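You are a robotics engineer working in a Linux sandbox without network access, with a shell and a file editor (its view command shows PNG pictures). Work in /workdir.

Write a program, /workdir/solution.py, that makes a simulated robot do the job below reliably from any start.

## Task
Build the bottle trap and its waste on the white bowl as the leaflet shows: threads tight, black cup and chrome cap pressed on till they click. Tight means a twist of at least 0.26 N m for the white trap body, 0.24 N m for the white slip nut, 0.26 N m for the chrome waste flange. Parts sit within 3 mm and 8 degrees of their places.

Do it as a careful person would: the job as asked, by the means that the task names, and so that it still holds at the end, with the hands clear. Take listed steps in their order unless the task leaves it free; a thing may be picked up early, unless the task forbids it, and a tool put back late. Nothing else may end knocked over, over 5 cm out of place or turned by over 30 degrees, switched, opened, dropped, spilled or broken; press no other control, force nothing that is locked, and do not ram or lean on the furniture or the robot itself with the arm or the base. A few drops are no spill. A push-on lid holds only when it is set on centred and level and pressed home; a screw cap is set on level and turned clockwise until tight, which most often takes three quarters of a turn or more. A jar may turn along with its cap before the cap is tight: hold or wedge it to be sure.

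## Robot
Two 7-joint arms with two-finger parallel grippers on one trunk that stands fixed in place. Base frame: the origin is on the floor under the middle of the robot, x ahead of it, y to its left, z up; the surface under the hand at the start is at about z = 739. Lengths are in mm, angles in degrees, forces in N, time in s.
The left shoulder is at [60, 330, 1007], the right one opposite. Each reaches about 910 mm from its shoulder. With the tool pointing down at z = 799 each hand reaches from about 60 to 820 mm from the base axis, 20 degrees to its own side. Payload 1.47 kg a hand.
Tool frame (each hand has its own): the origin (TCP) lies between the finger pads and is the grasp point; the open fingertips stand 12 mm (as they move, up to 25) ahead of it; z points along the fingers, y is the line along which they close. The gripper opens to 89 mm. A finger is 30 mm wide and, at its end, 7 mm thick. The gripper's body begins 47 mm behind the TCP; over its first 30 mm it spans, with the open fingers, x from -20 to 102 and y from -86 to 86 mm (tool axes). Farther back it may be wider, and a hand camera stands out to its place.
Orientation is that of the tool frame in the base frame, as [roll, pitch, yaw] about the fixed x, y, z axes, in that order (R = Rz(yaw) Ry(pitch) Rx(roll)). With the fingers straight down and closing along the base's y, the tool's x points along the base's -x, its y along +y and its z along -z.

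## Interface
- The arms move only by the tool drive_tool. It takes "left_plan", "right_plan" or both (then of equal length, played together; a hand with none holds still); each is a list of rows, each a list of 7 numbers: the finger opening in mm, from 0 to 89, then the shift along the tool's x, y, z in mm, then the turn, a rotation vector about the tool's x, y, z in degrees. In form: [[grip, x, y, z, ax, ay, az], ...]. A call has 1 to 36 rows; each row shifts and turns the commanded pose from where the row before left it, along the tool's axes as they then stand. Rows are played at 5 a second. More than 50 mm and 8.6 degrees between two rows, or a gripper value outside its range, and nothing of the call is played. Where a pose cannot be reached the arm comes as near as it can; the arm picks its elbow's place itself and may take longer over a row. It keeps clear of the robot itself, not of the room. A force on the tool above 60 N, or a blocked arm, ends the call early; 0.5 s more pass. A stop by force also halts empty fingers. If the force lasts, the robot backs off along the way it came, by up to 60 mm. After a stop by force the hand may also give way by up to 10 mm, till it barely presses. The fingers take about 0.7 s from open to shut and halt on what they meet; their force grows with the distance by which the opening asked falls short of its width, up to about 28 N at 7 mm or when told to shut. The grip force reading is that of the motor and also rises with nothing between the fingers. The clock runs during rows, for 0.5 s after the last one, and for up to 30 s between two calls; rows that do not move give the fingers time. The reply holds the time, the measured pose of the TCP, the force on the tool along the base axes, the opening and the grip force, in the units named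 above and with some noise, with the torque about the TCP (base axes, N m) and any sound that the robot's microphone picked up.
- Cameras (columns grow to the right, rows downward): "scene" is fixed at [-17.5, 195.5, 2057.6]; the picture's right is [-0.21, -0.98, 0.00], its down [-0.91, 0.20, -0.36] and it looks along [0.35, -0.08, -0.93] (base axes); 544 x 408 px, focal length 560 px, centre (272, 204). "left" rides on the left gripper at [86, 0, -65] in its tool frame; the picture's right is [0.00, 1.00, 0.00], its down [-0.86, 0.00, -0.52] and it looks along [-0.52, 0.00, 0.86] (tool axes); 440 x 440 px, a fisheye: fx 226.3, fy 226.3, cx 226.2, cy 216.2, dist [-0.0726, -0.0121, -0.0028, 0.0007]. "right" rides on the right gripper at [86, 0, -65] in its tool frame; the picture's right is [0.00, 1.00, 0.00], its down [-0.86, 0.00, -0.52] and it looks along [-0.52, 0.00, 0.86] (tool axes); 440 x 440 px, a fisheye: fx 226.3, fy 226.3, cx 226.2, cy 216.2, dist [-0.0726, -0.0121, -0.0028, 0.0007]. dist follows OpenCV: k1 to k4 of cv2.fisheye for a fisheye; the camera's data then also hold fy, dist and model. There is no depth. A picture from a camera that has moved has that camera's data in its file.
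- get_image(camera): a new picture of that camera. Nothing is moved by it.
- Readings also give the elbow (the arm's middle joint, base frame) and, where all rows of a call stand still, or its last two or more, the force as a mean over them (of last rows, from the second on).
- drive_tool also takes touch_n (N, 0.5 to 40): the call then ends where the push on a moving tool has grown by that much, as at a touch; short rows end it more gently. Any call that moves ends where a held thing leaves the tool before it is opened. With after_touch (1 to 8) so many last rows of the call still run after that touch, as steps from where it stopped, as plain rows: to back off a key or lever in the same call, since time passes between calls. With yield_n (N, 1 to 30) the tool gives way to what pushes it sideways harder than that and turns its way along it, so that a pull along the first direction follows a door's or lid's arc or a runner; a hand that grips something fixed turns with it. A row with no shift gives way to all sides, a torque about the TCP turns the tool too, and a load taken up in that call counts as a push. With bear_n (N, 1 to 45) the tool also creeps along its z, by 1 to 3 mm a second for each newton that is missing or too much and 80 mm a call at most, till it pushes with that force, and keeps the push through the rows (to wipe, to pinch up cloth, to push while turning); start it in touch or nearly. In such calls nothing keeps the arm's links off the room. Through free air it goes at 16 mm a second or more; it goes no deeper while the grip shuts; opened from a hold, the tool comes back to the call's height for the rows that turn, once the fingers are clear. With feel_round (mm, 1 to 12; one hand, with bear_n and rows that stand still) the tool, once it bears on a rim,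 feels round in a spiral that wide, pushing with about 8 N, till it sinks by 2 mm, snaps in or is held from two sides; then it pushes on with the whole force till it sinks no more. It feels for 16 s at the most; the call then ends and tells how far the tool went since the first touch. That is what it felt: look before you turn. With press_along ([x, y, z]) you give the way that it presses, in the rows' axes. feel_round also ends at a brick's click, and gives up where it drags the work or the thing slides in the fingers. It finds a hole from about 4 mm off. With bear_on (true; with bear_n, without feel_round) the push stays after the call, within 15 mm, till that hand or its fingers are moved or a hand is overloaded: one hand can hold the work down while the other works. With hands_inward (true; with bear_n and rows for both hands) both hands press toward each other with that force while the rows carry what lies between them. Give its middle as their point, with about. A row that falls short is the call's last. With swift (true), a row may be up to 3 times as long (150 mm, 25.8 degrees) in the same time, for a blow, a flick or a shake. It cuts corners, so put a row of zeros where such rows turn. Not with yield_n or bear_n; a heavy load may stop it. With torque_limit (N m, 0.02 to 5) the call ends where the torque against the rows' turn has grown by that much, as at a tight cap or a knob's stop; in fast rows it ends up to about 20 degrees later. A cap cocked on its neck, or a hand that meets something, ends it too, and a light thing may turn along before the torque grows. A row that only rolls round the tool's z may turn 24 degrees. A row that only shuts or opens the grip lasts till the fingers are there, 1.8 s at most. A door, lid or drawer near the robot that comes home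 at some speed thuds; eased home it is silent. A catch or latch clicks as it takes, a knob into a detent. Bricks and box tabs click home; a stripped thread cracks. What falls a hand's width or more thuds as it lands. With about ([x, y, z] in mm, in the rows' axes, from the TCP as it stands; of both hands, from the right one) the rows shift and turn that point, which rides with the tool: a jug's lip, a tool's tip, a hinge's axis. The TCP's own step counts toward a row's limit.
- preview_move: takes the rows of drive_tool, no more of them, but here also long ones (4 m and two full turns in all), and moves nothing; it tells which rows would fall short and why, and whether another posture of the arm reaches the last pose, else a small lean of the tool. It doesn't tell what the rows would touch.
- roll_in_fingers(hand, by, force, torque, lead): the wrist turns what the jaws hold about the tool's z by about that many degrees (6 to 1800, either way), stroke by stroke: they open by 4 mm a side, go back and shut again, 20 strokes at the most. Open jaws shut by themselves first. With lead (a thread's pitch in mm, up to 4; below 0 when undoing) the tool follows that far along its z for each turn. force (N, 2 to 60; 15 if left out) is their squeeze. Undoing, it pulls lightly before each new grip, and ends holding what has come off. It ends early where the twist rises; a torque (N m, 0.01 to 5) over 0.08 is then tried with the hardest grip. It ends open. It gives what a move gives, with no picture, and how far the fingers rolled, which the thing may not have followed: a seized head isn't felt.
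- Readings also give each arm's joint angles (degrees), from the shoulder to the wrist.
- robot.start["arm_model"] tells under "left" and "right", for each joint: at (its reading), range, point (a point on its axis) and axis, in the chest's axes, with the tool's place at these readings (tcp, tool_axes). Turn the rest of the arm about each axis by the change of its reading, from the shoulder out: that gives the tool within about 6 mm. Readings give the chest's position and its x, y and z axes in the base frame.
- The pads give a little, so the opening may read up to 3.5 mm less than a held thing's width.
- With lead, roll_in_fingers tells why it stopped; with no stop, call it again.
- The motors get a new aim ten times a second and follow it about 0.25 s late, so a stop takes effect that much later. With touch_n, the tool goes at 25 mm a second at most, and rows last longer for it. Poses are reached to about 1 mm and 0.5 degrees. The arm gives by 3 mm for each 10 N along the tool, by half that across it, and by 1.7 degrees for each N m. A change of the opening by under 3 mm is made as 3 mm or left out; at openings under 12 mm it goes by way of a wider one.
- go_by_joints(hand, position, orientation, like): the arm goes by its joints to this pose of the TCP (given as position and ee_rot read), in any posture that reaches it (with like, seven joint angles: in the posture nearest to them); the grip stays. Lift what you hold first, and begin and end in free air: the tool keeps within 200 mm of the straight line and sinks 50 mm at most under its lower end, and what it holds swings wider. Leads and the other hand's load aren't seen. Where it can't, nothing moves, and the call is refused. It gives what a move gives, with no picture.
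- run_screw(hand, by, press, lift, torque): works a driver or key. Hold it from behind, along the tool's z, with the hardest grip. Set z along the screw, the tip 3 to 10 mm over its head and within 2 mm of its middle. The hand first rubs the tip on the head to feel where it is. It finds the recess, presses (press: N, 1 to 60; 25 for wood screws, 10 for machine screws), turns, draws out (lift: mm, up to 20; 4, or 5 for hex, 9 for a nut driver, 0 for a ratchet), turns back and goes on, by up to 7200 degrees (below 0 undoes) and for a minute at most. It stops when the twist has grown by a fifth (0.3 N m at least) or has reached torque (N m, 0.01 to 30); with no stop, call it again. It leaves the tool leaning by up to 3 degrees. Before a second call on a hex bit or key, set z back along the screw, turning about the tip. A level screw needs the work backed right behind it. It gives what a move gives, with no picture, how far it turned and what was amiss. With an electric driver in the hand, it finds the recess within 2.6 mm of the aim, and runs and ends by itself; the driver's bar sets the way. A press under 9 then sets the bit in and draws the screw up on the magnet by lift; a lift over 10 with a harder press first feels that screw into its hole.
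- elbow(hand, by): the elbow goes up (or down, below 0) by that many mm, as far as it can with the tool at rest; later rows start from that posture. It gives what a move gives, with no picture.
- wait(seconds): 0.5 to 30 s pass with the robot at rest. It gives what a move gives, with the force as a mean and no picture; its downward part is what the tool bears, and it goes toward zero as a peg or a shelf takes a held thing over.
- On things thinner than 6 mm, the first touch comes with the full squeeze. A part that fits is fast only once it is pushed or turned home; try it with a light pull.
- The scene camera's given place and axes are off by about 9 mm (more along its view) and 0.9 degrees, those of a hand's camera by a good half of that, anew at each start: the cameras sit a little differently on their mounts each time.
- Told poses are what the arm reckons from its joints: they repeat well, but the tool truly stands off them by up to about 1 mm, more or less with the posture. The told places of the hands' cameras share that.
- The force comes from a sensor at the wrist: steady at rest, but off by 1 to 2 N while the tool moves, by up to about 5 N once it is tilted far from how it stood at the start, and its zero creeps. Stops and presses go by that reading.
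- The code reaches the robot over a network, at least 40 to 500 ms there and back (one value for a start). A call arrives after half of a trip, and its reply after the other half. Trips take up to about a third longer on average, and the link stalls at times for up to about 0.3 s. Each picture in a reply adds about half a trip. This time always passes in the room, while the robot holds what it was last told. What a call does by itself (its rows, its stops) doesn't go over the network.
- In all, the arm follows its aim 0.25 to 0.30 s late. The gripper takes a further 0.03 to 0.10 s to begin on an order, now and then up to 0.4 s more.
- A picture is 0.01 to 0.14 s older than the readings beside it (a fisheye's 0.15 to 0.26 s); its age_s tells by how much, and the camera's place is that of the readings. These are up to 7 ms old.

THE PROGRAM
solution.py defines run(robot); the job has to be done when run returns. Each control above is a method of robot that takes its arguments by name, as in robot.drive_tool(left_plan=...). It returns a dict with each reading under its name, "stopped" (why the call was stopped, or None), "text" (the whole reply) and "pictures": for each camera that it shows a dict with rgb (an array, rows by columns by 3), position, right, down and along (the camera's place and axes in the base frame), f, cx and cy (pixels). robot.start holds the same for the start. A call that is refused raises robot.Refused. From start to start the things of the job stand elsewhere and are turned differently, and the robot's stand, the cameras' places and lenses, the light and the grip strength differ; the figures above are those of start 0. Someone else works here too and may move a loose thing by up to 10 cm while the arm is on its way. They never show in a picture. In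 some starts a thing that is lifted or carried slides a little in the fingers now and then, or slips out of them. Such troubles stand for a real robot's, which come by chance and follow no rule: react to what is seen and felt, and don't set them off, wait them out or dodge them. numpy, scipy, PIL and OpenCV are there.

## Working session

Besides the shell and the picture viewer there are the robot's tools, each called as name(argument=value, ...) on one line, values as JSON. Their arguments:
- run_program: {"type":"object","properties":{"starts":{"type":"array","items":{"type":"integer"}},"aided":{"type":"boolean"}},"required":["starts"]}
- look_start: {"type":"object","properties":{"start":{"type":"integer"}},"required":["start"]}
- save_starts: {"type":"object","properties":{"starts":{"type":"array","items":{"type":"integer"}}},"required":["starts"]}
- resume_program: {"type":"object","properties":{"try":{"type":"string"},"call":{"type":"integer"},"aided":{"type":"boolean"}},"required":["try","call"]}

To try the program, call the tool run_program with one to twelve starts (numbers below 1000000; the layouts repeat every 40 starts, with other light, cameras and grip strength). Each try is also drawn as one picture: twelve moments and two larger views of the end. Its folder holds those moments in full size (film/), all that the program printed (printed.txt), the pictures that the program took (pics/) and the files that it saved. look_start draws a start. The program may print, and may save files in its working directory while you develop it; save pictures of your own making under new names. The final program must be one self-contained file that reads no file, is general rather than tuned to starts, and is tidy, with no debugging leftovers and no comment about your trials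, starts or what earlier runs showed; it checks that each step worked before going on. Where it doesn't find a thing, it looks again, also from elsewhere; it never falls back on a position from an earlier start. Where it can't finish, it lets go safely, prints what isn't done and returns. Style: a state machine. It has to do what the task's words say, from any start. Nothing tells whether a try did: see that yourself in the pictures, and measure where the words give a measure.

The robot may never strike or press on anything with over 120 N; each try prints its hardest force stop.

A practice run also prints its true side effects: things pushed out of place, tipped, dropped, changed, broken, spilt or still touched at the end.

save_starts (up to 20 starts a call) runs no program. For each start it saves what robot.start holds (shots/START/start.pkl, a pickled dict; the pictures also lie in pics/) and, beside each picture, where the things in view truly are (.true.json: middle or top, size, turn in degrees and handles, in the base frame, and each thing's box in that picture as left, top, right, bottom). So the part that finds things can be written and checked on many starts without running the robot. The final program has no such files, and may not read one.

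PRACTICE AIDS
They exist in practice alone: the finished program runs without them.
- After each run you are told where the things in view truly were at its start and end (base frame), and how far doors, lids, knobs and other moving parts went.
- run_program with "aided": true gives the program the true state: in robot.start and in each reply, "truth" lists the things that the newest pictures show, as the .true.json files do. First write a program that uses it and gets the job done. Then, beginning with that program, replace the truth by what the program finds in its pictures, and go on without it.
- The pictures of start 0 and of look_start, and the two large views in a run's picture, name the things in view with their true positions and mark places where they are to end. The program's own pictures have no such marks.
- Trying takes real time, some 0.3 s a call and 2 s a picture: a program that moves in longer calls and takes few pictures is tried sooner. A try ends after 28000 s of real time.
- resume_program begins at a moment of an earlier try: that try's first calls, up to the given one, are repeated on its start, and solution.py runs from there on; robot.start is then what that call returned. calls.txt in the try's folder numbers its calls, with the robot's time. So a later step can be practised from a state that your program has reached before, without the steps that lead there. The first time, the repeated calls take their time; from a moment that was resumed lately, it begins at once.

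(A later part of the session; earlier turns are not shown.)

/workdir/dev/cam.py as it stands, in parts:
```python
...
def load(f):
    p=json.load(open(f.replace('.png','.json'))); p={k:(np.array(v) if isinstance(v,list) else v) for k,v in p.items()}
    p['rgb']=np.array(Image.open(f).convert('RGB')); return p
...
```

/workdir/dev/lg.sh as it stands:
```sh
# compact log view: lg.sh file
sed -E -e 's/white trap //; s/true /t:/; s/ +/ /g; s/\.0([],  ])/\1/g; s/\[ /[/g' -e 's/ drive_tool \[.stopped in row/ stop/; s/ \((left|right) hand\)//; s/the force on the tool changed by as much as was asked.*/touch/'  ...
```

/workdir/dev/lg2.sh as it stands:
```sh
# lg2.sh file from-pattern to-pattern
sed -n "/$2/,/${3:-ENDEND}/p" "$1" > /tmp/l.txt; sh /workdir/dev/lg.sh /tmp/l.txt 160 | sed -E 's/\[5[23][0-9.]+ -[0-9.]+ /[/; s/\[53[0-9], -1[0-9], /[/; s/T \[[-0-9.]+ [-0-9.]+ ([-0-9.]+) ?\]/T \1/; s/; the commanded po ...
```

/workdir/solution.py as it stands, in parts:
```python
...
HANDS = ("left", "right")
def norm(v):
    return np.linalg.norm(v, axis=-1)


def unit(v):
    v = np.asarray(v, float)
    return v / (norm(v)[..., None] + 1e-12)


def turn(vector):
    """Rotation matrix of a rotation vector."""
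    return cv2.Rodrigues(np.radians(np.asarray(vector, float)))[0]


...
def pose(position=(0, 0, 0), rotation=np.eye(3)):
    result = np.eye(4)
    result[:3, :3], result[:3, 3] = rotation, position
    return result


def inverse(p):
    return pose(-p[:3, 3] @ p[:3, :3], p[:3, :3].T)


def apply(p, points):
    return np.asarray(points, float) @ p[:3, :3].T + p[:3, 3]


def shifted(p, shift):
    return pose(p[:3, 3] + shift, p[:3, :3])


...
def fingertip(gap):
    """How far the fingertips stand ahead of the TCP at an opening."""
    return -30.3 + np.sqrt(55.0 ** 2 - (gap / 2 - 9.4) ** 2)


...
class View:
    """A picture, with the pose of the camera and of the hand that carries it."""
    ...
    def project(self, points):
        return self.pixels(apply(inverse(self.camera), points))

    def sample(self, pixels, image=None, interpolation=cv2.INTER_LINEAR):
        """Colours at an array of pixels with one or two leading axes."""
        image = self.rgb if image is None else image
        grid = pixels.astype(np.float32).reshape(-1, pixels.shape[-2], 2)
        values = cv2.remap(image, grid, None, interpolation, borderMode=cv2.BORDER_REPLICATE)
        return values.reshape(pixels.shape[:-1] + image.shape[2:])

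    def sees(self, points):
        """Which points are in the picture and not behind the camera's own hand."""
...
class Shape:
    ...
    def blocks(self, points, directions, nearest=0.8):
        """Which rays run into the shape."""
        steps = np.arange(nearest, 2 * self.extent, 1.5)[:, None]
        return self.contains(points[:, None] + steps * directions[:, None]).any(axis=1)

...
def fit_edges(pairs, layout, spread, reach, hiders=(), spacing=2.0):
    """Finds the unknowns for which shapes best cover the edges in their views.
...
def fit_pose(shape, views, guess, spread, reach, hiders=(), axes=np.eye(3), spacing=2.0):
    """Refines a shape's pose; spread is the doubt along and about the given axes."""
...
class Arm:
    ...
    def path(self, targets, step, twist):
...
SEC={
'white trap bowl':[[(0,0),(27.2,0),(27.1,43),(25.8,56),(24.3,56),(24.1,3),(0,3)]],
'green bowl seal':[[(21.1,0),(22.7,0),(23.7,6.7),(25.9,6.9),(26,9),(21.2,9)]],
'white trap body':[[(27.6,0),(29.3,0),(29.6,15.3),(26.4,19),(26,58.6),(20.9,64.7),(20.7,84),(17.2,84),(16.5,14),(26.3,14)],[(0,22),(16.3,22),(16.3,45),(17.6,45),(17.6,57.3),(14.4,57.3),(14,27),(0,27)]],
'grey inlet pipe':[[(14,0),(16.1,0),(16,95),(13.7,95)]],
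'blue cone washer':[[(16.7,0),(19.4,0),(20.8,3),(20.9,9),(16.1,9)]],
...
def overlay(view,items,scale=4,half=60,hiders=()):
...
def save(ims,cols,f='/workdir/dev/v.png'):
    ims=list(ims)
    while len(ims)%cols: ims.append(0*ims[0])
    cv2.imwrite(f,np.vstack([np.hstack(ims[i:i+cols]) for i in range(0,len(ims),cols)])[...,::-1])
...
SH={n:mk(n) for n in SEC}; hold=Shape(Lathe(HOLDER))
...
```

```bash
cd /workdir; for s in 44 164 244 284; do echo == $s; sh dev/lg2.sh runs/019_start$s/log.txt calib | grep -E "CURVE|PRETURN|hold|at cup|heard|reach|block" | cut -c1-120 | grep -v -E "^CURVE"; grep -E "^CURVE" runs/019_start$s/log.txt | sed 's/0\././g' ; done
```

```text
== 44
PRETURN 222.0
109 CURVE deep z=65.2 [838.7] y-34.9 F [0.5 -0.6 0.3] T -0.01 g66 0.1
113 CURVE body [832.7] y-35 F [-0.7 0.5 41.6] T -0.02 g52.7 27.4
138 CURVE end [832.4] y-81.9 F [-0.7 0.3 40.7] T 0.4 g52.7 27.7
232 hold [532.4 46.4 845.4] y89.7 F [-0.4 -0.6 0.4] T 0.09 g34.3 27.7
246 CURVE white slip nut [922.5] y172.9 F [0. 0.5 3.6] T -0.01 g31.6 28.1
260 CURVE end [922.1] y146.8 F [-1.3 -1.6 4.9] T 0.43 g31.6 28.0
 # 292 drive_tool ['heard: snap']
340 at cup [948.6] y94.6 F [-0.8 -0.6 0. ] T 0.18 g70.4 0.0
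341 hold [948.6] y94.5 F [-0.6 -0.7 0.4] T 0.14 g47.6 28.0
369 CURVE chrome waste flange [1000.2] y93.8 F [-0.6 0. 4.1] T 0. g57.5 27.4
429 CURVE end [999.8] y-26.2 F [2.4 -1.2 3.3] T 0.12 g57.5 27.6
430 holder [948.9] y92.2 F [-2.5 1.7 0.4] T 0.05 g47.6 27.9
CURVE .04(210,127) .03 .03(205,126) .00 .07(199,126) .09 .10(194,125) .07 .11(189,124) .15 .12(184,123) .12 .15(180,121) .14 .14(176,119) .42(176,117)
CURVE .36(155,89) .25 .38(154,89) .30 .42(154,89) .36 .27(155,89) .33 .44(154,89)
CURVE -.02(195,93) .03 .03(190,92) .03 .06(184,92) .08 .08(175,94) .08 .07(170,94) .03 .04(163,94) .05 .10(157,94) .13 .15(152,94) .16 .12(145,94) .04 .02(139,94) .06 .10(134,93) .10 .11(128,93) .17 .15(123,92) .08 .05(116,93) .11 .15(111,92) .17 .14(105,92) .17 .21(99,92) .18 .13(93,92) .06 .03(86,93) .07 .09(81,92) .12
== 164
PRETURN 218.0
109 CURVE deep z=65.2 [838.9] y-38.1 F [-0.1 -0.1 0. ] T 0. g66 0.0
113 CURVE body [832.9] y-38.2 F [0.3 0.5 41.1] T 0.02 g53.2 27.6
158 CURVE end [832.1] y-127.6 F [1.3 -0.4 39.4] T 0.04 g53.2 27.8
252 hold [530.4 45.8 845.6] y90.9 F [0.3 1. 0.2] T -0.06 g34.4 28.0
282 CURVE white slip nut [903.2] y174.3 F [-0.1 0.7 3.5] T -0.02 g50 28.6
323 CURVE end [902.8] y94.3 F [0.5 1.3 2.9] T 0.53 g50 28.0
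 # 355 drive_tool ['heard: snap']
403 at cup [949.3] y94.9 F [0.2 1.3 -0.3] T -0.05 g70 0.1
404 hold [949.3] y95 F [0.3 1.3 -0.2] T -0.08 g47.6 27.7
434 CURVE chrome waste flange [1001.3] y173.9 F [-0.1 -0.6 4.2] T -0.02 g57.6 27.4
478 CURVE end [1002.4] y87.8 F [0.4 -1. 6.3] T 0.47 g56.8 26.7
479 holder [530.4 0.1 949.2] y95.7 F [-0.1 1.4 0.4] T -0.29 g47.6 27.5
CURVE .00(233,104) -.01 .01(227,103) .01 .01(221,103) .04 .01(216,102) .03 .04(210,102) .01 .00(205,101) .01 -.05(199,101) .02 .00(194,100) .02 .01(189,99) -.01 .01(183,99) .01 .00(178,98) .01 .04(172,98) .00 .02(167,97) .03 .03(161,97) .01 .01(156,96) .02
CURVE .04(192,91) .05 .04(186,91) .05 .04(179,91) .04 .04(173,91) .05 .05(168,91) .05 .05(161,91) .04 .06(156,91) .04 .04(149,91) .04 .05(144,91) .06 .05(137,91) .05 .06(132,91) .04 .05(125,91) .14 .28(120,91) .41 .55(115,90)
CURVE .02(175,93) .05 .05(170,93) .06 .05(164,93) .04 .06(158,93) .04 .05(152,93) .06 .05(146,93) .05 .02(140,93) .05 .05(134,93) .04 .05(128,93) .04 .05(122,93) .05 .06(116,93) .05 .05(111,93) .02 .05(105,93) .05 .23(99,93) .26 .49(97,92)
== 244
PRETURN 217.0
109 CURVE deep z=65 [839.3] y-37.9 F [0. 0. 0.3] T 0. g66 0.1
113 CURVE body [832.6] y-38.3 F [-1.1 0.2 39.8] T 0.01 g52.8 27.6
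156 CURVE end [832.2] y-120.9 F [0.3 -1.5 38.5] T 0.53 g52.8 26.9
250 hold [530.9 46.4 846.2] y91 F [-0.1 0.6 -0.6] T -0.01 g34.8 27.9
280 CURVE white slip nut [902.4] y174.5 F [-1.3 -0.1 4.2] T 0.02 g49.9 28.1
325 CURVE end [901.3] y84.9 F [1.5 -1.1 3.4] T 0.36 g49.2 26.3
 # 357 drive_tool ['heard: snap']
405 at cup [949.7] y94.6 F [-0.4 0.6 -1.7] T 0. g70 0.1
406 hold [949.8] y94.7 F [-0.6 0.6 -1.7] T -0.01 g47.5 28.0
436 CURVE chrome waste flange [1002.2] y174 F [1.1 -0.3 4.1] T -0.02 g58 27.1
482 CURVE end [1000.8] y85 F [2.5 0. 2.6] T 0.41 g56.9 25.8
483 holder [949.5] y94.2 F [-2.8 0.2 -1.2] T -0.2 g47.5 27.6
CURVE .02(217,115) .01 .00(211,115) .01 .00(204,115) .00 .02(199,115) .02 .01(194,114) .00 .01(187,114) .02 .00(182,114) .01 .02(177,113) .00 .00(171,113) .01 .00(165,113) .01 .00(160,112) .00 .02(154,112) .05 .15(149,111) .21 .36(145,109) .52(143,108)
CURVE .03(192,91) .01 .02(186,91) .04 .04(180,91) .00 .03(174,91) .04 .03(168,91) -.03 .03(162,91) .02 .03(156,91) .03 .01(150,91) .01 .02(144,91) .02 .02(138,91) .04 .02(132,91) .02 .01(126,91) .05 .20(122,90) .33 .29(119,90) .22 .12(119,90) .34
CURVE .04(172,93) .04 .04(166,93) .03 .04(160,93) .05 .01(154,93) .04 .05(148,93) .04 .04(142,93) .04 .04(136,93) .04 .04(130,93) .04 .05(124,93) .04 .05(118,93) .04 .05(112,93) .05 .05(106,93) .06 .05(100,93) .09 .19(96,93) .07 .29(96,93) .43(95,92)
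== 284
PRETURN 217.0
109 CURVE deep z=65.3 [838.8] y-38 F [0.2 0.4 0.1] T -0.01 g65.6 0.1
113 CURVE body [833. ] y-37.7 F [1.3 0.1 40.4] T 0. g53.2 28.4
154 CURVE end [832.6] y-117.8 F [-0.4 0.3 40.5] T 0.44 g53.2 28.0
248 hold [531.3 46.4 845.6] y91.3 F [0.4 0.2 -0.5] T -0.05 g34.3 27.9
278 CURVE white slip nut [908.4] y174.2 F [1. 2.4 3.2] T -0.04 g48.8 27.9
300 CURVE end [908.3] y133.3 F [-1.3 -0.3 4.5] T 0.55 g48.8 27.8
 # 332 drive_tool ['heard: snap']
380 at cup [531.2 0.6 948.4] y94.8 F [0.5 0.4 -1.1] T -0.09 g70 0.0
381 hold [948.5] y94.8 F [0.7 0.2 -1.1] T -0.12 g47.5 27.8
409 CURVE chrome waste flange [1000.1] y4.7 F [-0.4 0.4 3.7] T 0.01 g57.6 27.4
469 CURVE end [999.3] y-115.2 F [-1.5 -0.7 3.4] T 0.07 g57.6 27.2
470 holder [530.8 0.1 948.8] y95 F [0.5 0.4 -1. ] T -0.11 g47.5 28.3
CURVE .02(213,122) .01 -.04(207,122) .01 .02(201,122) .03 .02(195,122) .02 .03(189,122) .01 .01(183,122) .01 -.03(177,122) -.03 .01(172,121) -.02 .02(166,121) .01 .01(160,121) .01 .01(154,121) .04 .09(148,121) .30 .31(145,119) .39 .44(143,115)
CURVE .06(188,91) .06 .05(182,91) .07 .10(176,91) .11 .16(170,91) .17 .22(165,91) .24 .27(159,91) .31 .31(153,91) .59(151,90)
CURVE .05(105,94) .06 .03(100,93) .06 .06(95,93) .07 .06(89,93) .07 .07(83,93) .11 .10(77,93) .05 .10(71,93) .08 .10(64,93) .10 .13(59,93) .14 .13(53,93) .11 .13(47,93) .17 .15(40,93) .11 .12(35,93) .03 .03(29,93) .07 .13(22,93) .19 .28(17,93) .20 .19(11,93) .17 .03(4,93) .01 .01(358,93) .01 .03(352,93) .06
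```

```bash
cd /workdir; for s in 44 164 244 284; do echo == $s; sh dev/lg2.sh runs/019_start$s/log.txt ===== "at outlet" | grep -v -E "stop [0-9]+: touch|t:body|^\[|grasp|^[0-9]+ z=" | cut -c1-110| head -20; grep -E "locate (green|blue)" runs/019_start$s/log.txt; done
```

```text
== 44
=====
inhand blue cone washer [-14.29 0.21 26.03] -> [-10.73 -0.18 23.98] [-0.02 -6.53 -0.02] 0.76
 t:blue cone washer [951] -81 1 [946, 956]
198 washer z=195.9 [976.6] y-35.9 F [-0.1 -0.6 1.3] T 0.06 g19.7 0.0
 t:blue cone washer [947] -81 1 [942, 952]
 t:blue cone washer [529, -18, 882] -83 3 [876, 888]
204 slide z=134.8 [909.9] y-35.9 F [0.3 -0.8 1.2] T 0. g34 0.0
205 push 12 z=134.6 [909.7] y-36 F [0.3 -1. 10.3] T -0.01 g34.3 0.1
 t:blue cone washer [881] -83 0 [876, 885]
inhand white slip nut [0.35 -0.12 31.03] -> [-0.29 0.12 31.03] [0.17 -0.42 0. ] 0.91
224 over z=174.6 [957. ] y33.9 F [0.3 0.1 0.1] T 0.01 g49.6 27.9
225 down z=134.8 [917.2] y33.9 F [-0.1 0.1 0.7] T 0. g49.6 27.3
 t:white slip nut [896] -116 0 [885, 906]
 t:blue cone washer [881] -83 0 [876, 886]
231 at outlet [532.3 46.1 845.3] y89.7 F [-0.5 -0.6 0.6] T 0.08 g55.1 0.0
locate green bowl seal [614.46  59.94 750.56] 0.6
locate blue cone washer [371.86 266.47 750.91] 0.9
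== 164
=====
inhand blue cone washer [-16.15 0.03 25.67] -> [-17.06 0.1 24.89] [-0.01 0.28 -0.01] 0.93
 t:blue cone washer [952] -81 0 [947, 956]
218 washer z=191.6 [972.3] y-36.1 F [-0.1 0. 1.3] T -0.02 g19.6 0.0
 t:blue cone washer [947] -81 0 [942, 952]
 t:blue cone washer [881] -84 0 [876, 885]
224 slide z=134.5 [909.8] y-36.1 F [-0.4 -0.2 0.6] T -0.01 g34 0.0
225 push 12 z=134.2 [909.5] y-36.1 F [-0.9 0.3 10.6] T 0. g34.4 0.9
 t:blue cone washer [881] -84 0 [876, 885]
inhand white slip nut [0.72 0.29 30.19] -> [0.69 -0.1 29.94] [0.21 -0.49 0. ] 0.87
244 over z=169.6 [952.5] y34.1 F [-0.2 -0.2 -0.2] T -0.01 g49.6 27.8
245 down z=125.7 [908.6] y34.1 F [0.3 -0.4 0.1] T 0. g49.6 28.0
 t:white slip nut [887] -116 0 [877, 897]
 t:blue cone washer [881] -85 0 [876, 885]
251 at outlet [530.7 46.1 845.7] y90.9 F [0.3 1. 0.2] T -0.05 g54.8 0.0
locate green bowl seal [614.06  59.61 751.02] 0.81
locate blue cone washer [371.34 266.12 751.14] 0.83
== 244
=====
inhand blue cone washer [-15.79 0.46 25.96] -> [-17.77 0.13 26.28] [0. -1.48 0. ] 0.9
 t:blue cone washer [952] -81 0 [948, 957]
216 washer z=190.5 [971.8] y-36 F [-0.9 0.1 3.1] T 0.03 g19.6 0.1
 t:blue cone washer [947] -81 0 [942, 951]
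 t:blue cone washer [881] -84 0 [876, 885]
222 slide z=133.7 [909.7] y-36.1 F [-0.1 -0.2 0.3] T -0.01 g34 0.1
223 push 12 z=133.4 [909.4] y-36.1 F [0.5 -0.3 9.8] T -0.01 g34.4 0.6
 t:blue cone washer [881] -84 0 [876, 885]
inhand white slip nut [0.18 0.09 30.33] -> [0.51 0.07 30.12] [0.24 -0.44 0. ] 0.91
242 over z=169.4 [951.7] y34.1 F [-0.1 -0.4 0. ] T -0.01 g49.6 27.8
243 down z=126.3 [908.6] y34.1 F [0.6 -0.2 0.5] T -0.01 g49.6 27.0
 t:white slip nut [887] -116 0 [877, 897]
 t:blue cone washer [881] -84 0 [876, 885]
249 at outlet [531.2 46.4 846.4] y91 F [-0.1 0.5 -0.7] T -0.02 g54.8 0.1
locate green bowl seal [614.42  60.28 751.19] 0.81
locate blue cone washer [371.61 266.37 751.46] 0.88
== 284
=====
inhand blue cone washer [-14.24 0.01 25.84] -> [-12.26 -0.07 27.38] [0.01 4.92 0.01] 0.48
 t:blue cone washer [372, 267, 756] -57 0 [751, 760]
214 washer z=194.9 [975.4] y-36 F [0.7 0.1 0.8] T -0.04 g20 0.0
 t:blue cone washer [372, 267, 756] -57 0 [751, 760]
 t:blue cone washer [372, 267, 756] -57 0 [751, 760]
220 slide z=128.7 [903.9] y-35.9 F [0.1 0.2 0.7] T 0. g34.1 0.0
221 push 12 z=128.6 [903.8] y-35.8 F [1.2 -0.1 9.6] T -0.01 g34.3 0.7
 t:blue cone washer [372, 267, 756] -57 0 [751, 760]
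inhand white slip nut [0.14 -0.45 30.53] -> [-0.41 0.15 31.06] [0.09 0.26 -0. ] 0.84
240 over z=172.3 [955.1] y34.1 F [0. -0.2 -0.3] T 0.01 g49.5 27.7
241 down z=127.7 [910.5] y34.1 F [-0.6 -0.1 0.6] T 0. g49.5 27.5
 t:white slip nut [890] -116 0 [880, 900]
 t:blue cone washer [372, 267, 756] -57 0 [751, 760]
247 at outlet [531.3 46.4 845.7] y91.3 F [0.5 0.4 -0.3] T -0.06 g54.8 0.0
locate green bowl seal [615.02  59.71 751.  ] 0.89
locate blue cone washer [372.32 266.14 751.41] 0.91
```

```bash
cd /workdir; ls -la --time-style=full-iso runs/019_start*/log.txt runs/019_start*/film.png runs/018_start*/log.txt | awk '{print $7,$9}' | cut -c1-8,19-; head -c 600 runs/019_start164/calls.txt; ls -la --time-style=full-iso runs/019_start164/pics/*.png | awk '{print substr($7,1,8),$9}' | awk 'NR%12==1' ; sh dev/lg.sh runs/018_start244/log.txt | sed -n '/press 48/,/grasp/p' | grep -E "t:|unloaded"; nproc; free -g | head -2
```

```text
08:47:10 runs/018_start124/log.txt
09:14:00 runs/018_start164/log.txt
09:15:31 runs/018_start204/log.txt
09:17:47 runs/018_start244/log.txt
08:46:54 runs/018_start44/log.txt
08:43:47 runs/018_start84/log.txt
00:00:00 runs/019_start164/film.png
09:59:50 runs/019_start164/log.txt
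00:00:00 runs/019_start244/film.png
10:03:26 runs/019_start244/log.txt
00:00:00 runs/019_start284/film.png
10:00:01 runs/019_start284/log.txt
00:00:00 runs/019_start42/film.png
09:23:10 runs/019_start42/log.txt
00:00:00 runs/019_start44/film.png
09:49:29 runs/019_start44/log.txt
00:00:00 runs/019_start46/film.png
09:22:29 runs/019_start46/log.txt
00:00:00 runs/019_start47/film.png
09:24:28 runs/019_start47/log.txt
00:00:00 runs/019_start55/film.png
09:22:49 runs/019_start55/log.txt
00:00:00 runs/019_start58/film.png
09:23:10 runs/019_start58/log.txt
00:00:00 runs/019_start64/film.png
09:22:49 runs/019_start64/log.txt
00:00:00 runs/019_start73/film.png
09:24:25 runs/019_start73/log.txt
00:00:00 runs/019_start75/film.png
09:22:29 runs/019_start75/log.txt
1 3.5 s go_by_joints
2 8.7 s go_by_joints
3 10.1 s drive_tool
4 10.2 s get_image
5 12.6 s drive_tool
6 12.7 s get_image
7 15.0 s drive_tool
8 15.2 s get_image
9 17.4 s drive_tool
10 17.6 s get_image
11 20.1 s drive_tool
12 20.2 s get_image
13 21.7 s drive_tool
14 24.3 s go_by_joints
15 27.6 s go_by_joints
16 29.8 s drive_tool
17 29.9 s get_image
18 32.2 s drive_tool
19 32.4 s get_image
20 34.7 s drive_tool
21 34.8 s get_image
22 37.1 s drive_tool
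23 37.2 s get_image
24 39.7 s drive_tool
25 39.8 s get_image
26 41.8 s drive_tool
27 46.0 s go_by_joints
28 46.8 s drive_tool
29 47.0 s get_image
30 00:00:00 runs/019_start164/pics/000_left.png
00:00:00 runs/019_start164/pics/031_left.png
00:00:00 runs/019_start164/pics/141_left.png
00:00:00 runs/019_start164/pics/179_left.png
00:00:00 runs/019_start164/pics/250_left.png
00:00:00 runs/019_start164/pics/317_right.png
00:00:00 runs/019_start164/pics/358_right.png
00:00:00 runs/019_start164/pics/431_right.png
00:00:00 runs/019_start164/pics/495_right.png
 t:bowl [533, -12, 779] -106 0 [751, 807]
 t:body [543, -4, 837] 38 0 [795, 879]
114 unloaded [532.2 -13.3 880.9] yaw 67.2 F [-1.2 0.8 6. ] T [0.1 0.17 0. ] gap 42 27.8
 t:body [532, 1, 838] 89 0 [796, 880]
 t:bowl [532, -13, 779] -97 0 [751, 807]
2
               total        used        free      shared  buff/cache   available
Mem:               3           0           3           0           0           3
```

```bash
cd /workdir; cat > dev/t3.py <<'E'
import sys; sys.path.insert(0,'/workdir')
from solution import *
ims=[]
for s in (42,47,55,58,73):
    data,T=pickle.load(open(f'/workdir/runs/019_start{s}/data.pkl','rb'))
    c=np.array(T['white trap bowl']['centre'])-Z*28; M={}
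    mt=lambda x:pose(x[:3],turn(x[3:6]))
    for h in HANDS:
        vs=[View(p,t,g) for k,a,p,t,g in data if a==h and k=='cal']; t0=time.time()
        x,sc=fit_edges([(v,SH['white trap bowl']) for v in vs],lambda x:[inverse(v.told@mt(x))@pose(c+x[6:]) for v in vs],[4,4,7,.6,.6,.6,5,5,5],14,[(hold,pose(c))]); M[h]=mt(x); print(s,h,x,round(sc,2),round(time.time()-t0,1))
    vs=[View(p,t,g,M[a]) for k,a,p,t,g in data if k=='low']
    Rb=turn(Z*T['trap parts board']['yaw']); o=c-Rb@[0,45,0]
    gx,gy=np.meshgrid(np.arange(-450,450,1.2),np.arange(220,-220,-1.2)); P=o+np.stack([gx,gy,0*gx+9],-1)@Rb.T
    best=np.full(gx.shape,1e9); im=np.zeros(gx.shape+(3,))
    for v in vs:
        d=norm(P-v.camera[:3,3])+1e4*~v.sees(P); m=d<best; best[m]=d[m]; im[m]=v.sample(v.project(P))[m]
    for q in ((-118,105),(265,-10)): cv2.circle(im,(int((q[0]+450)/1.2),int((220-q[1])/1.2)),14,(255,0,0),1)
    ims.append(im.astype(np.uint8))
hv=[p['rgb'] for k,a,p,t,g in data if k=='high']
ims.append(cv2.resize(np.hstack([hv[1],hv[3]]),ims[0].shape[1::-1]))
save(ims,2)
E
python3 dev/t3.py
```

```text
42 left [ 2.59 -2.65 13.78 -0.25  0.38 -0.47  0.42  0.06  0.67] 0.88 0.2
42 right [-0.26  0.32 -0.56  0.71  0.05  0.17  0.31 -0.61  0.99] 0.89 0.2
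47 left [-0.39 -1.57  5.68 -0.14  0.02  0.51 -0.3   0.87 -0.41] 0.92 0.2
47 right [-1.84  3.56  4.4   0.14  0.43  0.08 -0.34  0.4   0.26] 0.92 0.2
55 left [-5.26  1.92 -5.88 -0.16  0.18  0.28  0.81  0.29  1.91] 0.91 0.2
55 right [ 1.52  5.51 14.45 -0.4  -0.41  0.85 -0.18  0.4   1.1 ] 0.88 0.2
58 left [ 9.47  3.98  6.71  0.12  0.19  0.05 -0.17  0.68  0.55] 0.9 0.2
58 right [ 2.23 -1.71  7.04  0.37  0.08 -0.03 -0.74  0.81  0.8 ] 0.91 0.2
73 left [-1.17  0.67 -9.68 -0.38  0.51  0.43 -1.04  0.09  2.64] 0.82 0.2
73 right [-1.19  1.41 -4.1  -0.23 -0.12  0.17 -0.71  0.18  0.84] 0.86 0.2
```

View /workdir/dev/v.png

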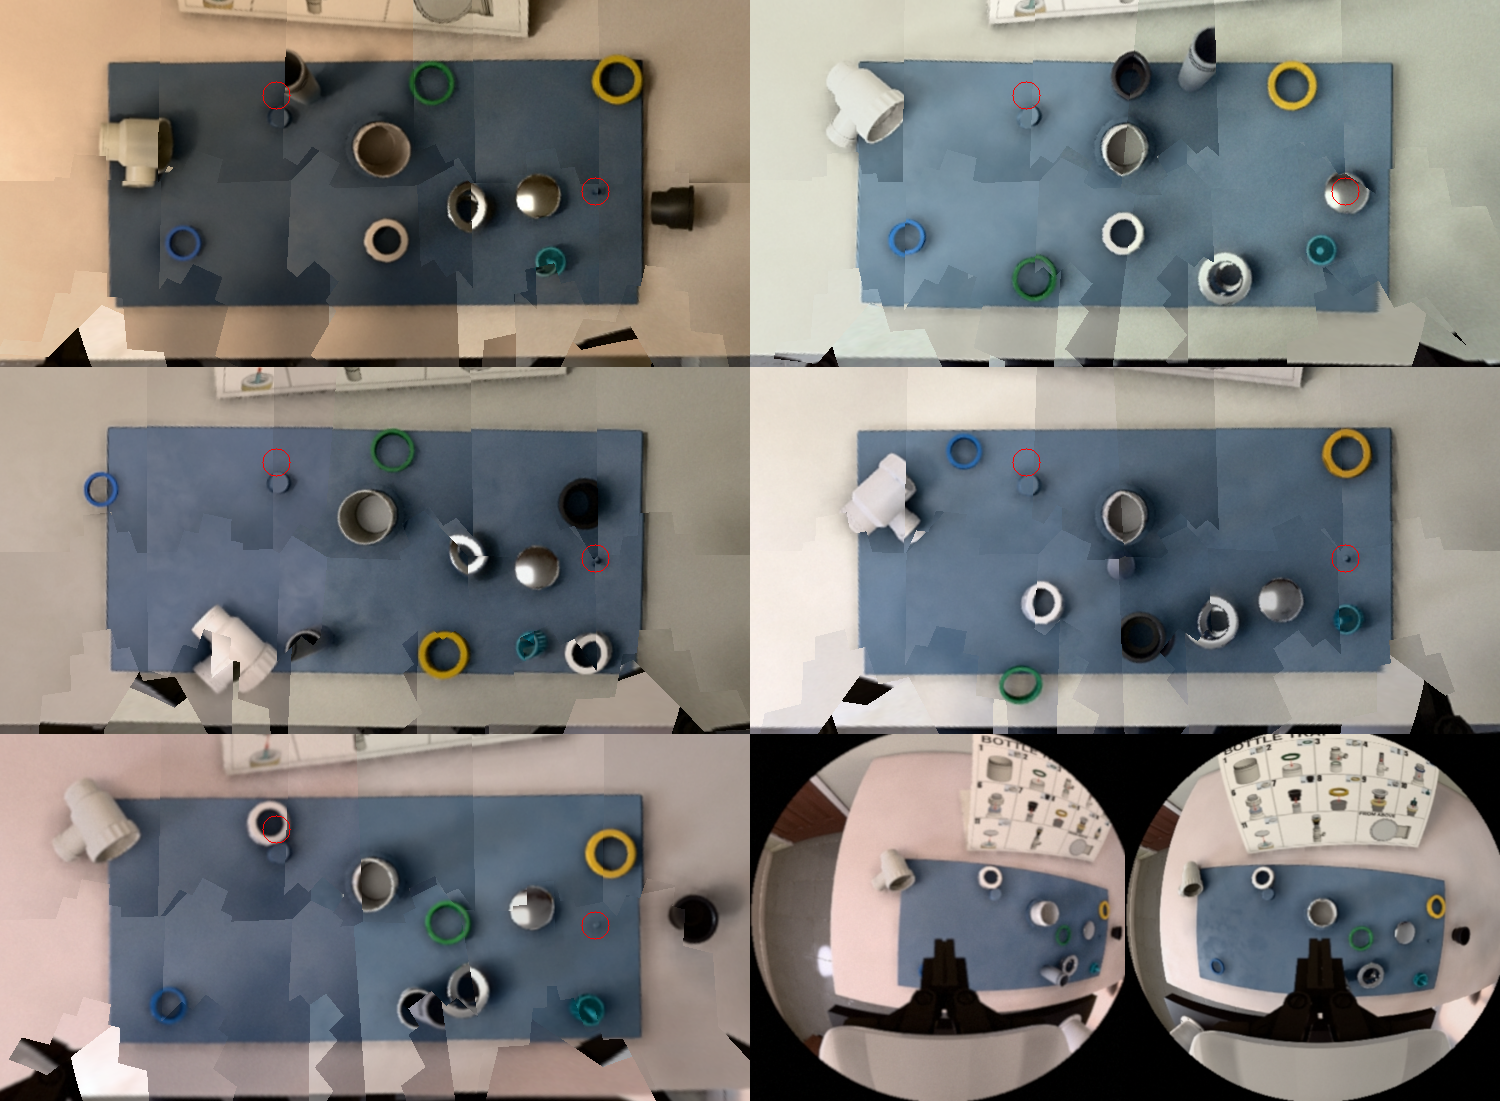

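```bash
cd /workdir; cat > dev/t4.py <<'E'
import sys; sys.path.insert(0,'/workdir')
from solution import *
res={}; ims=[]
def colours(sh,P,vs):
    out=[]
    for v in vs:
        eye=apply(inverse(P),v.camera[:3,3]); pts=sh.skin[::2]; pts=pts[~sh.blocks(pts,unit(eye-pts),1.5)]
        w=apply(P,pts); w=w[v.sees(w)]
        if len(w): out.append(v.sample(v.project(w))/v.white)
    return np.concatenate(out)
for s in (42,47,55,58,73):
    data,T=pickle.load(open(f'/workdir/runs/019_start{s}/data.pkl','rb'))
    c=np.array(T['white trap bowl']['centre'])-Z*28; M={}; W={}
    mt=lambda x:pose(x[:3],turn(x[3:6]))
    for h in HANDS:
        vs=[View(p,t,g) for k,a,p,t,g in data if a==h and k=='cal']
        x,sc=fit_edges([(v,SH['white trap bowl']) for v in vs],lambda x:[inverse(v.told@mt(x))@pose(c+x[6:]) for v in vs],[4,4,7,.6,.6,.6,5,5,.3],14,[(hold,pose(c))]); M[h]=mt(x)
        vs=[View(p,t,g,M[h]) for k,a,p,t,g in data if a==h and k=='cal']
        for v in vs: v.white=1
        C=colours(SH['white trap bowl'],pose(c),vs); b=C.sum(1); W[h]=np.median(C[b>np.median(b)],0)
    print(s,W)
    vs=[]
    for k,a,p,t,g in data:
        if k=='low': v=View(p,t,g,M[a]); v.white=W[a]; vs.append(v)
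    for n in SEC:
        if 'body' in n: continue
        p=np.array(T[n]['centre']); near=sorted(vs,key=lambda v:norm(v.camera[:3,3]-p))[:4]
        P,sc=fit_pose(SH[n],near,pose(p-SH[n].middle),[2,2,2,8,8,.01],4)
        C=np.log(colours(SH[n],P,near)+.03); f=np.column_stack([C[:,0]-C[:,1],C[:,2]-C[:,1],C.max(1)])
        res.setdefault(n,[]).append('%s %.2f'%(np.median(f,0).round(1),sc))
        if 'pipe' in n:
            for v in sorted(vs,key=lambda v:abs(norm((v.camera[:3,3]-p)[:2])-130))[:2]: ims.append(overlay(v,[(hold,shifted(P,Z*40))],3,45))
    q=c+[-20,120,0]; v=min(vs,key=lambda v:norm(v.camera[:3,3]-q)); C=np.log(v.sample(v.project(q[None]))[0]/v.white+.03); res.setdefault('board',[]).append(str(np.array([C[0]-C[1],C[2]-C[1],C.max()]).round(1)))
for n,r in res.items(): print(n.split()[-1],' | '.join(r))
save(ims,5)
E
python3 dev/t4.py
```

```text
42 {'left': array([104.38,  88.03,  73.26], dtype=float32), 'right': array([120.16, 110.44,  97.98], dtype=float32)}
47 {'left': array([129.3 , 131.  , 126.78], dtype=float32), 'right': array([133.38, 138.22, 134.08], dtype=float32)}
55 {'left': array([125.96, 117.5 , 111.27], dtype=float32), 'right': array([117.36, 112.64, 107.34], dtype=float32)}
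58 {'left': array([114.53, 113.41, 115.02], dtype=float32), 'right': array([119.79, 119.64, 119.83], dtype=float32)}
73 {'left': array([122.33, 116.06, 115.04], dtype=float32), 'right': array([147.21, 144.87, 141.35], dtype=float32)}
bowl [ 0.  -0.1 -0.3] 0.80 | [ 0.  -0.  -0.2] 0.80 | [ 0.  -0.  -0.2] 0.77 | [ 0.  -0.  -0.2] 0.82 | [ 0.  -0.  -0.1] 0.77
seal [-1.  -0.5 -0.5] 0.89 | [-0.6 -0.3 -0.3] 0.84 | [-0.7 -0.3 -0.4] 0.77 | [-0.7 -0.2 -0.2] 0.91 | [-0.7 -0.4 -0.4] 0.86
pipe [-0.   0.  -0.5] 0.78 | [-0.   0.1 -0.3] 0.73 | [-0.1  0.1 -0.5] 0.80 | [-0.1  0.1 -0.6] 0.87 | [-0.1  0.1 -0.5] 0.85
washer [-0.8  0.7  0.1] 0.81 | [-0.5  0.4  0.2] 0.74 | [-0.4  0.5 -0.1] 0.88 | [-0.7  0.4 -0.1] 0.94 | [-0.7  0.5 -0.1] 0.79
nut [-0.  -0.   0.1] 0.85 | [-0.   0.   0.2] 0.86 | [-0.   0.   0.1] 0.71 | [-0.   0.   0.3] 0.86 | [ 0.  -0.   0.2] 0.80
cup [ 0.2 -0.5 -1.4] 0.51 | [ 0.   0.2 -1.4] 0.76 | [-0.1  0.1 -2.1] 0.64 | [-0.1  0.2 -1.7] 0.84 | [ 0.2 -0.  -1.8] 0.77
gasket [ 0.1 -1.6  0. ] 0.89 | [ 0.2 -0.9  0.1] 0.89 | [ 0.2 -1.8 -0.1] 0.79 | [ 0.3 -1.1  0. ] 0.87 | [ 0.2 -1.  -0. ] 0.87
flange [-0.   0.  -0.7] 0.78 | [-0.   0.1 -0.3] 0.79 | [-0.1  0.1 -0.4] 0.65 | [-0.1  0.1 -0.4] 0.81 | [-0.   0.1 -0.4] 0.75
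catcher [-1.   0.1 -0.4] 0.88 | [-1.   0.1 -0.2] 0.89 | [-0.8  0.2 -0.2] 0.73 | [-1.2  0.2 -0.4] 0.90 | [-1.5  0.1 -0.5] 0.87
cap [-0.  -0.1 -0.3] 0.86 | [-0.  0. -0.] 0.88 | [-0.   0.  -0.1] 0.73 | [-0.   0.  -0.1] 0.89 | [-0.   0.  -0.4] 0.85
board [-0.3  0.2 -0.1] | [-0.2  0.2  0.1] | [-0.2  0.2  0.1] | [-0.2  0.1  0.2] | [-0.3  0.2 -0.2]
```

View /workdir/dev/v.png

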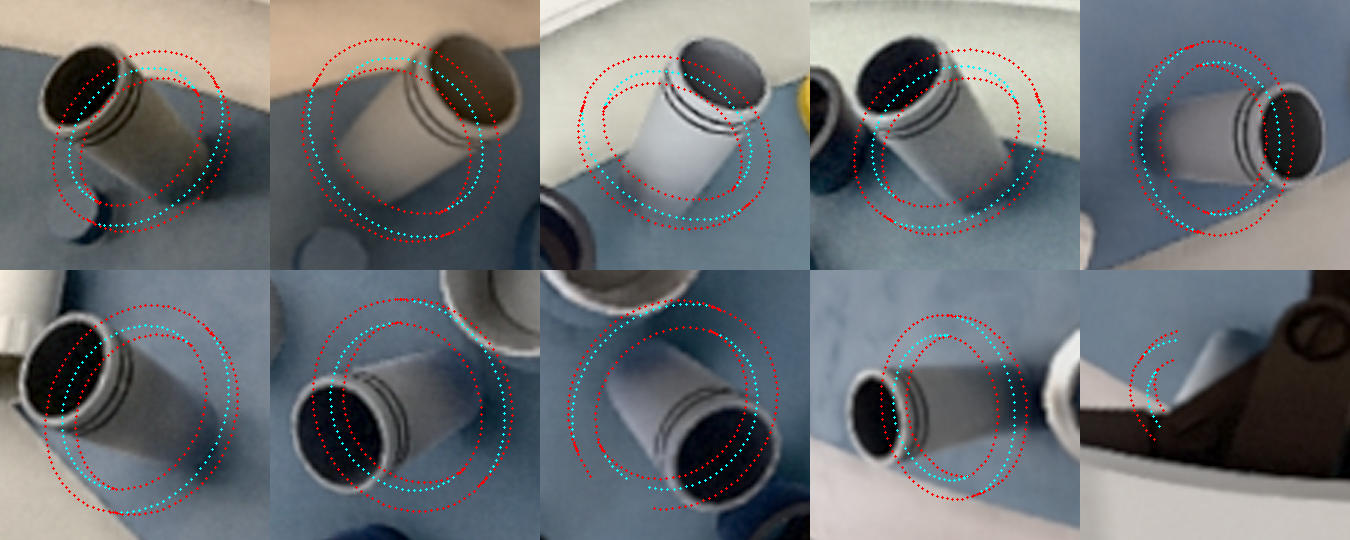

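```bash
cd /workdir; cat > /tmp/h.py <<'E'
import sys,json; sys.path.insert(0,'/workdir')
from solution import *
from PIL import Image
data,T=pickle.load(open(f'/workdir/runs/019_start42/data.pkl','rb'))
def boxes(gap):
    h,t=gap/2,fingertip(gap)
    return [[(-15,h,t-40),(15,h+7,t)],[(-10,h,t-45),(10,h+16,t-7)],[(-19,h+4,t-66),(19,h+27,t-38)],[(-10,35,-77),(10,max(h+42,64),t-54)]]
ims=[]
def draw(v,gap):
    im=cv2.resize((255*(v.rgb/255)**.5).astype(np.uint8),None,fx=1.8,fy=1.8,interpolation=cv2.INTER_CUBIC)
    for b,col in zip(boxes(gap),((255,0,0),(0,255,0),(0,0,255),(255,255,0))):
        C=np.array(list(itertools.product(*zip(*b))),float)
        for i in range(8):
            for j in (1,2,4):
                if not i&j:
                    px=v.project(apply(v.tool,np.linspace(C[i],C[i|j],8)))*1.8; cv2.polylines(im,[px.astype(np.int32)],False,col,1)
    ims.append(im[330:])
for kk,g in (('low',0),('cal',89)):
    k,a,p,t,g=[d for d in data if d[0]==kk and d[1]=='right'][-1]; draw(View(p,t,g),g)
v0=View(p,t,g)
for f,g in ((sys.argv[1],50),(sys.argv[2],20)):
    v0.rgb=np.array(Image.open(f).convert('RGB'),float); draw(v0,g)
save(ims,2)
E
ls runs/019_start164/pics | grep png | sed -n '46,58p' | tr '\n' ' '; python3 /tmp/h.py runs/019_start164/pics/$(ls runs/019_start164/pics | grep "right.png" | awk -F_ '$1>262' | head -1) runs/019_start164/pics/$(ls runs/019_start164/pics | grep "left.png" | awk -F_ '$1>235' | head -1)
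```

```text
234_right.png 239_left.png 241_left.png 250_left.png 251_right.png 253_right.png 255_right.png 262_right.png 269_right.png 271_right.png 278_right.png 282_right.png 293_right.png 
```

View /workdir/dev/v.png

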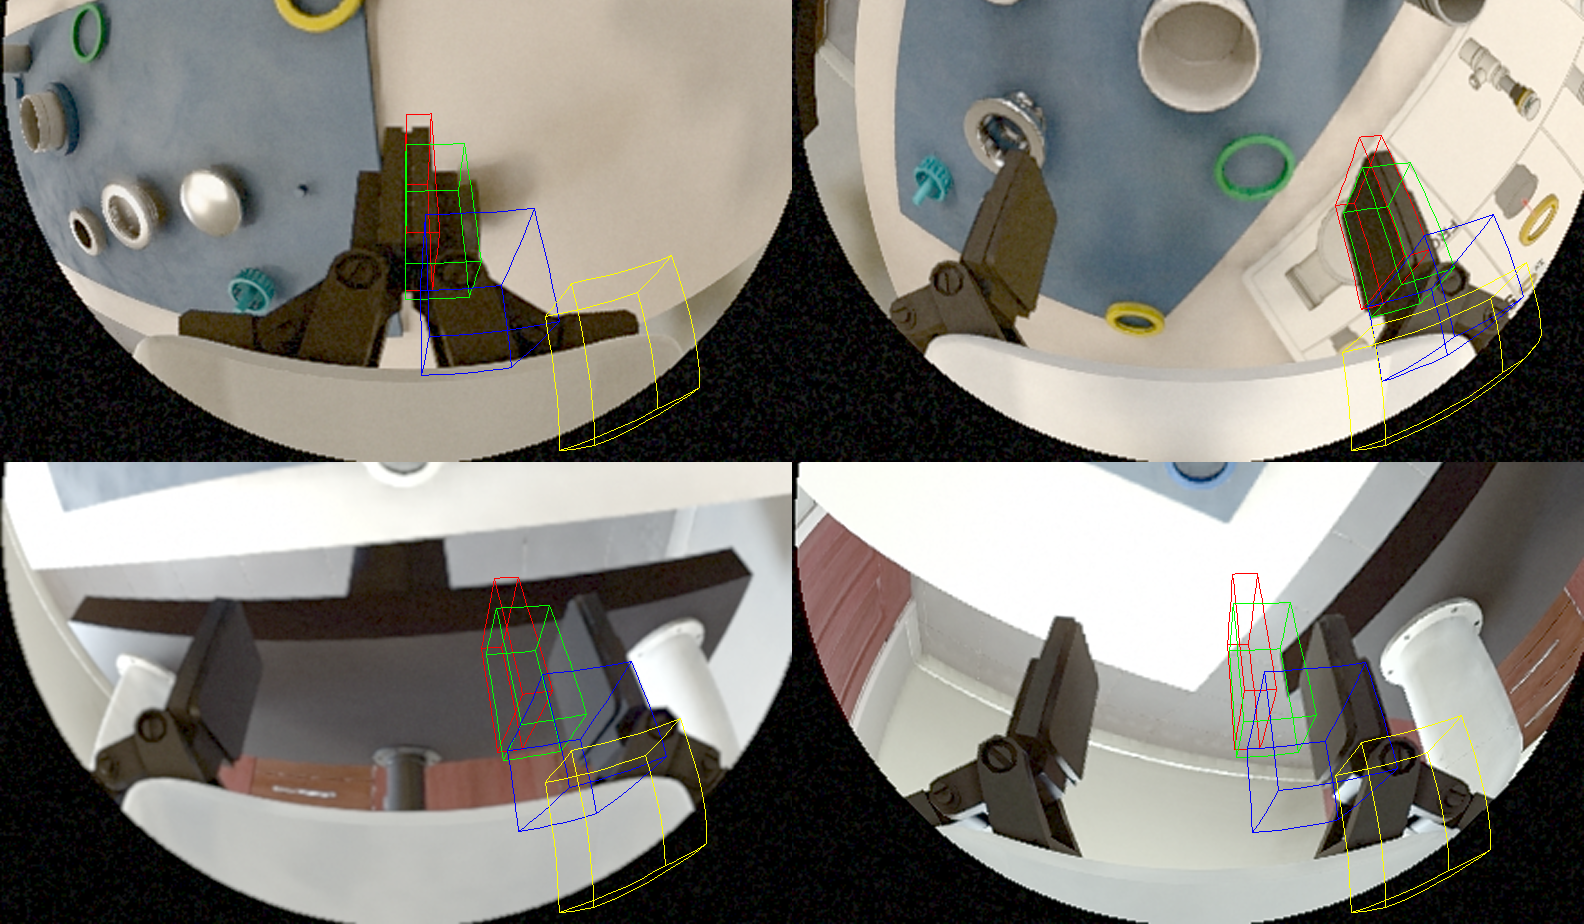

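```bash
cd /workdir; mkdir -p old; cp -r src old/src1; cat > /tmp/p.py <<'E'
import sys; sys.path.insert(0,'/workdir')
from solution import *
for s in (47,55):
    data,T=pickle.load(open(f'/workdir/runs/019_start{s}/data.pkl','rb'))
    c=np.array(T['white trap bowl']['centre'])-Z*28; M={}
    mt=lambda x:pose(x[:3],turn(x[3:6]))
    for h in HANDS:
        vs=[View(p,t,g) for k,a,p,t,g in data if a==h and k=='cal']
        x,sc=fit_edges([(v,SH['white trap bowl']) for v in vs],lambda x:[inverse(v.told@mt(x))@pose(c+x[6:]) for v in vs],[4,4,7,.6,.6,.6,5,5,.3],14,[(hold,pose(c))]); M[h]=mt(x)
    vs=[View(p,t,g,M[a]) for k,a,p,t,g in data if k!='high']; n='grey inlet pipe'; p=np.array(T[n]['centre'])
    near=sorted(vs,key=lambda v:norm(v.camera[:3,3]-p))[:6]; P,sc=fit_pose(SH[n],near,pose(p-SH[n].middle),[2,2,.5,.01,.01,.01],4)
    for v in sorted(vs,key=lambda v:abs(norm((v.camera[:3,3]-p)[:2])-130))[:3]:
        d=unit((v.camera[:3,3]-p)*[1,1,0]); zs=np.arange(78,96,.5)
        pts=np.array([[P[:3,3]+turn(Z*a)@d*16+Z*z for z in zs] for a in range(-40,41,10)]); b=v.sample(v.project(pts),interpolation=cv2.INTER_CUBIC).mean((0,2))
        print([float(z) for z,x,y,w in zip(zs[1:],b,b[1:],b[2:]) if y<x and y<w and y<.8*b.max()])
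E
python3 /tmp/p.py; cp solution.py old/exp15.py
```

```text
[85.5, 91.5]
[82.5, 88.5]
[83.5, 89.5]
[88.0, 94.0]
[83.0, 89.5]
[83.5, 89.5]
```

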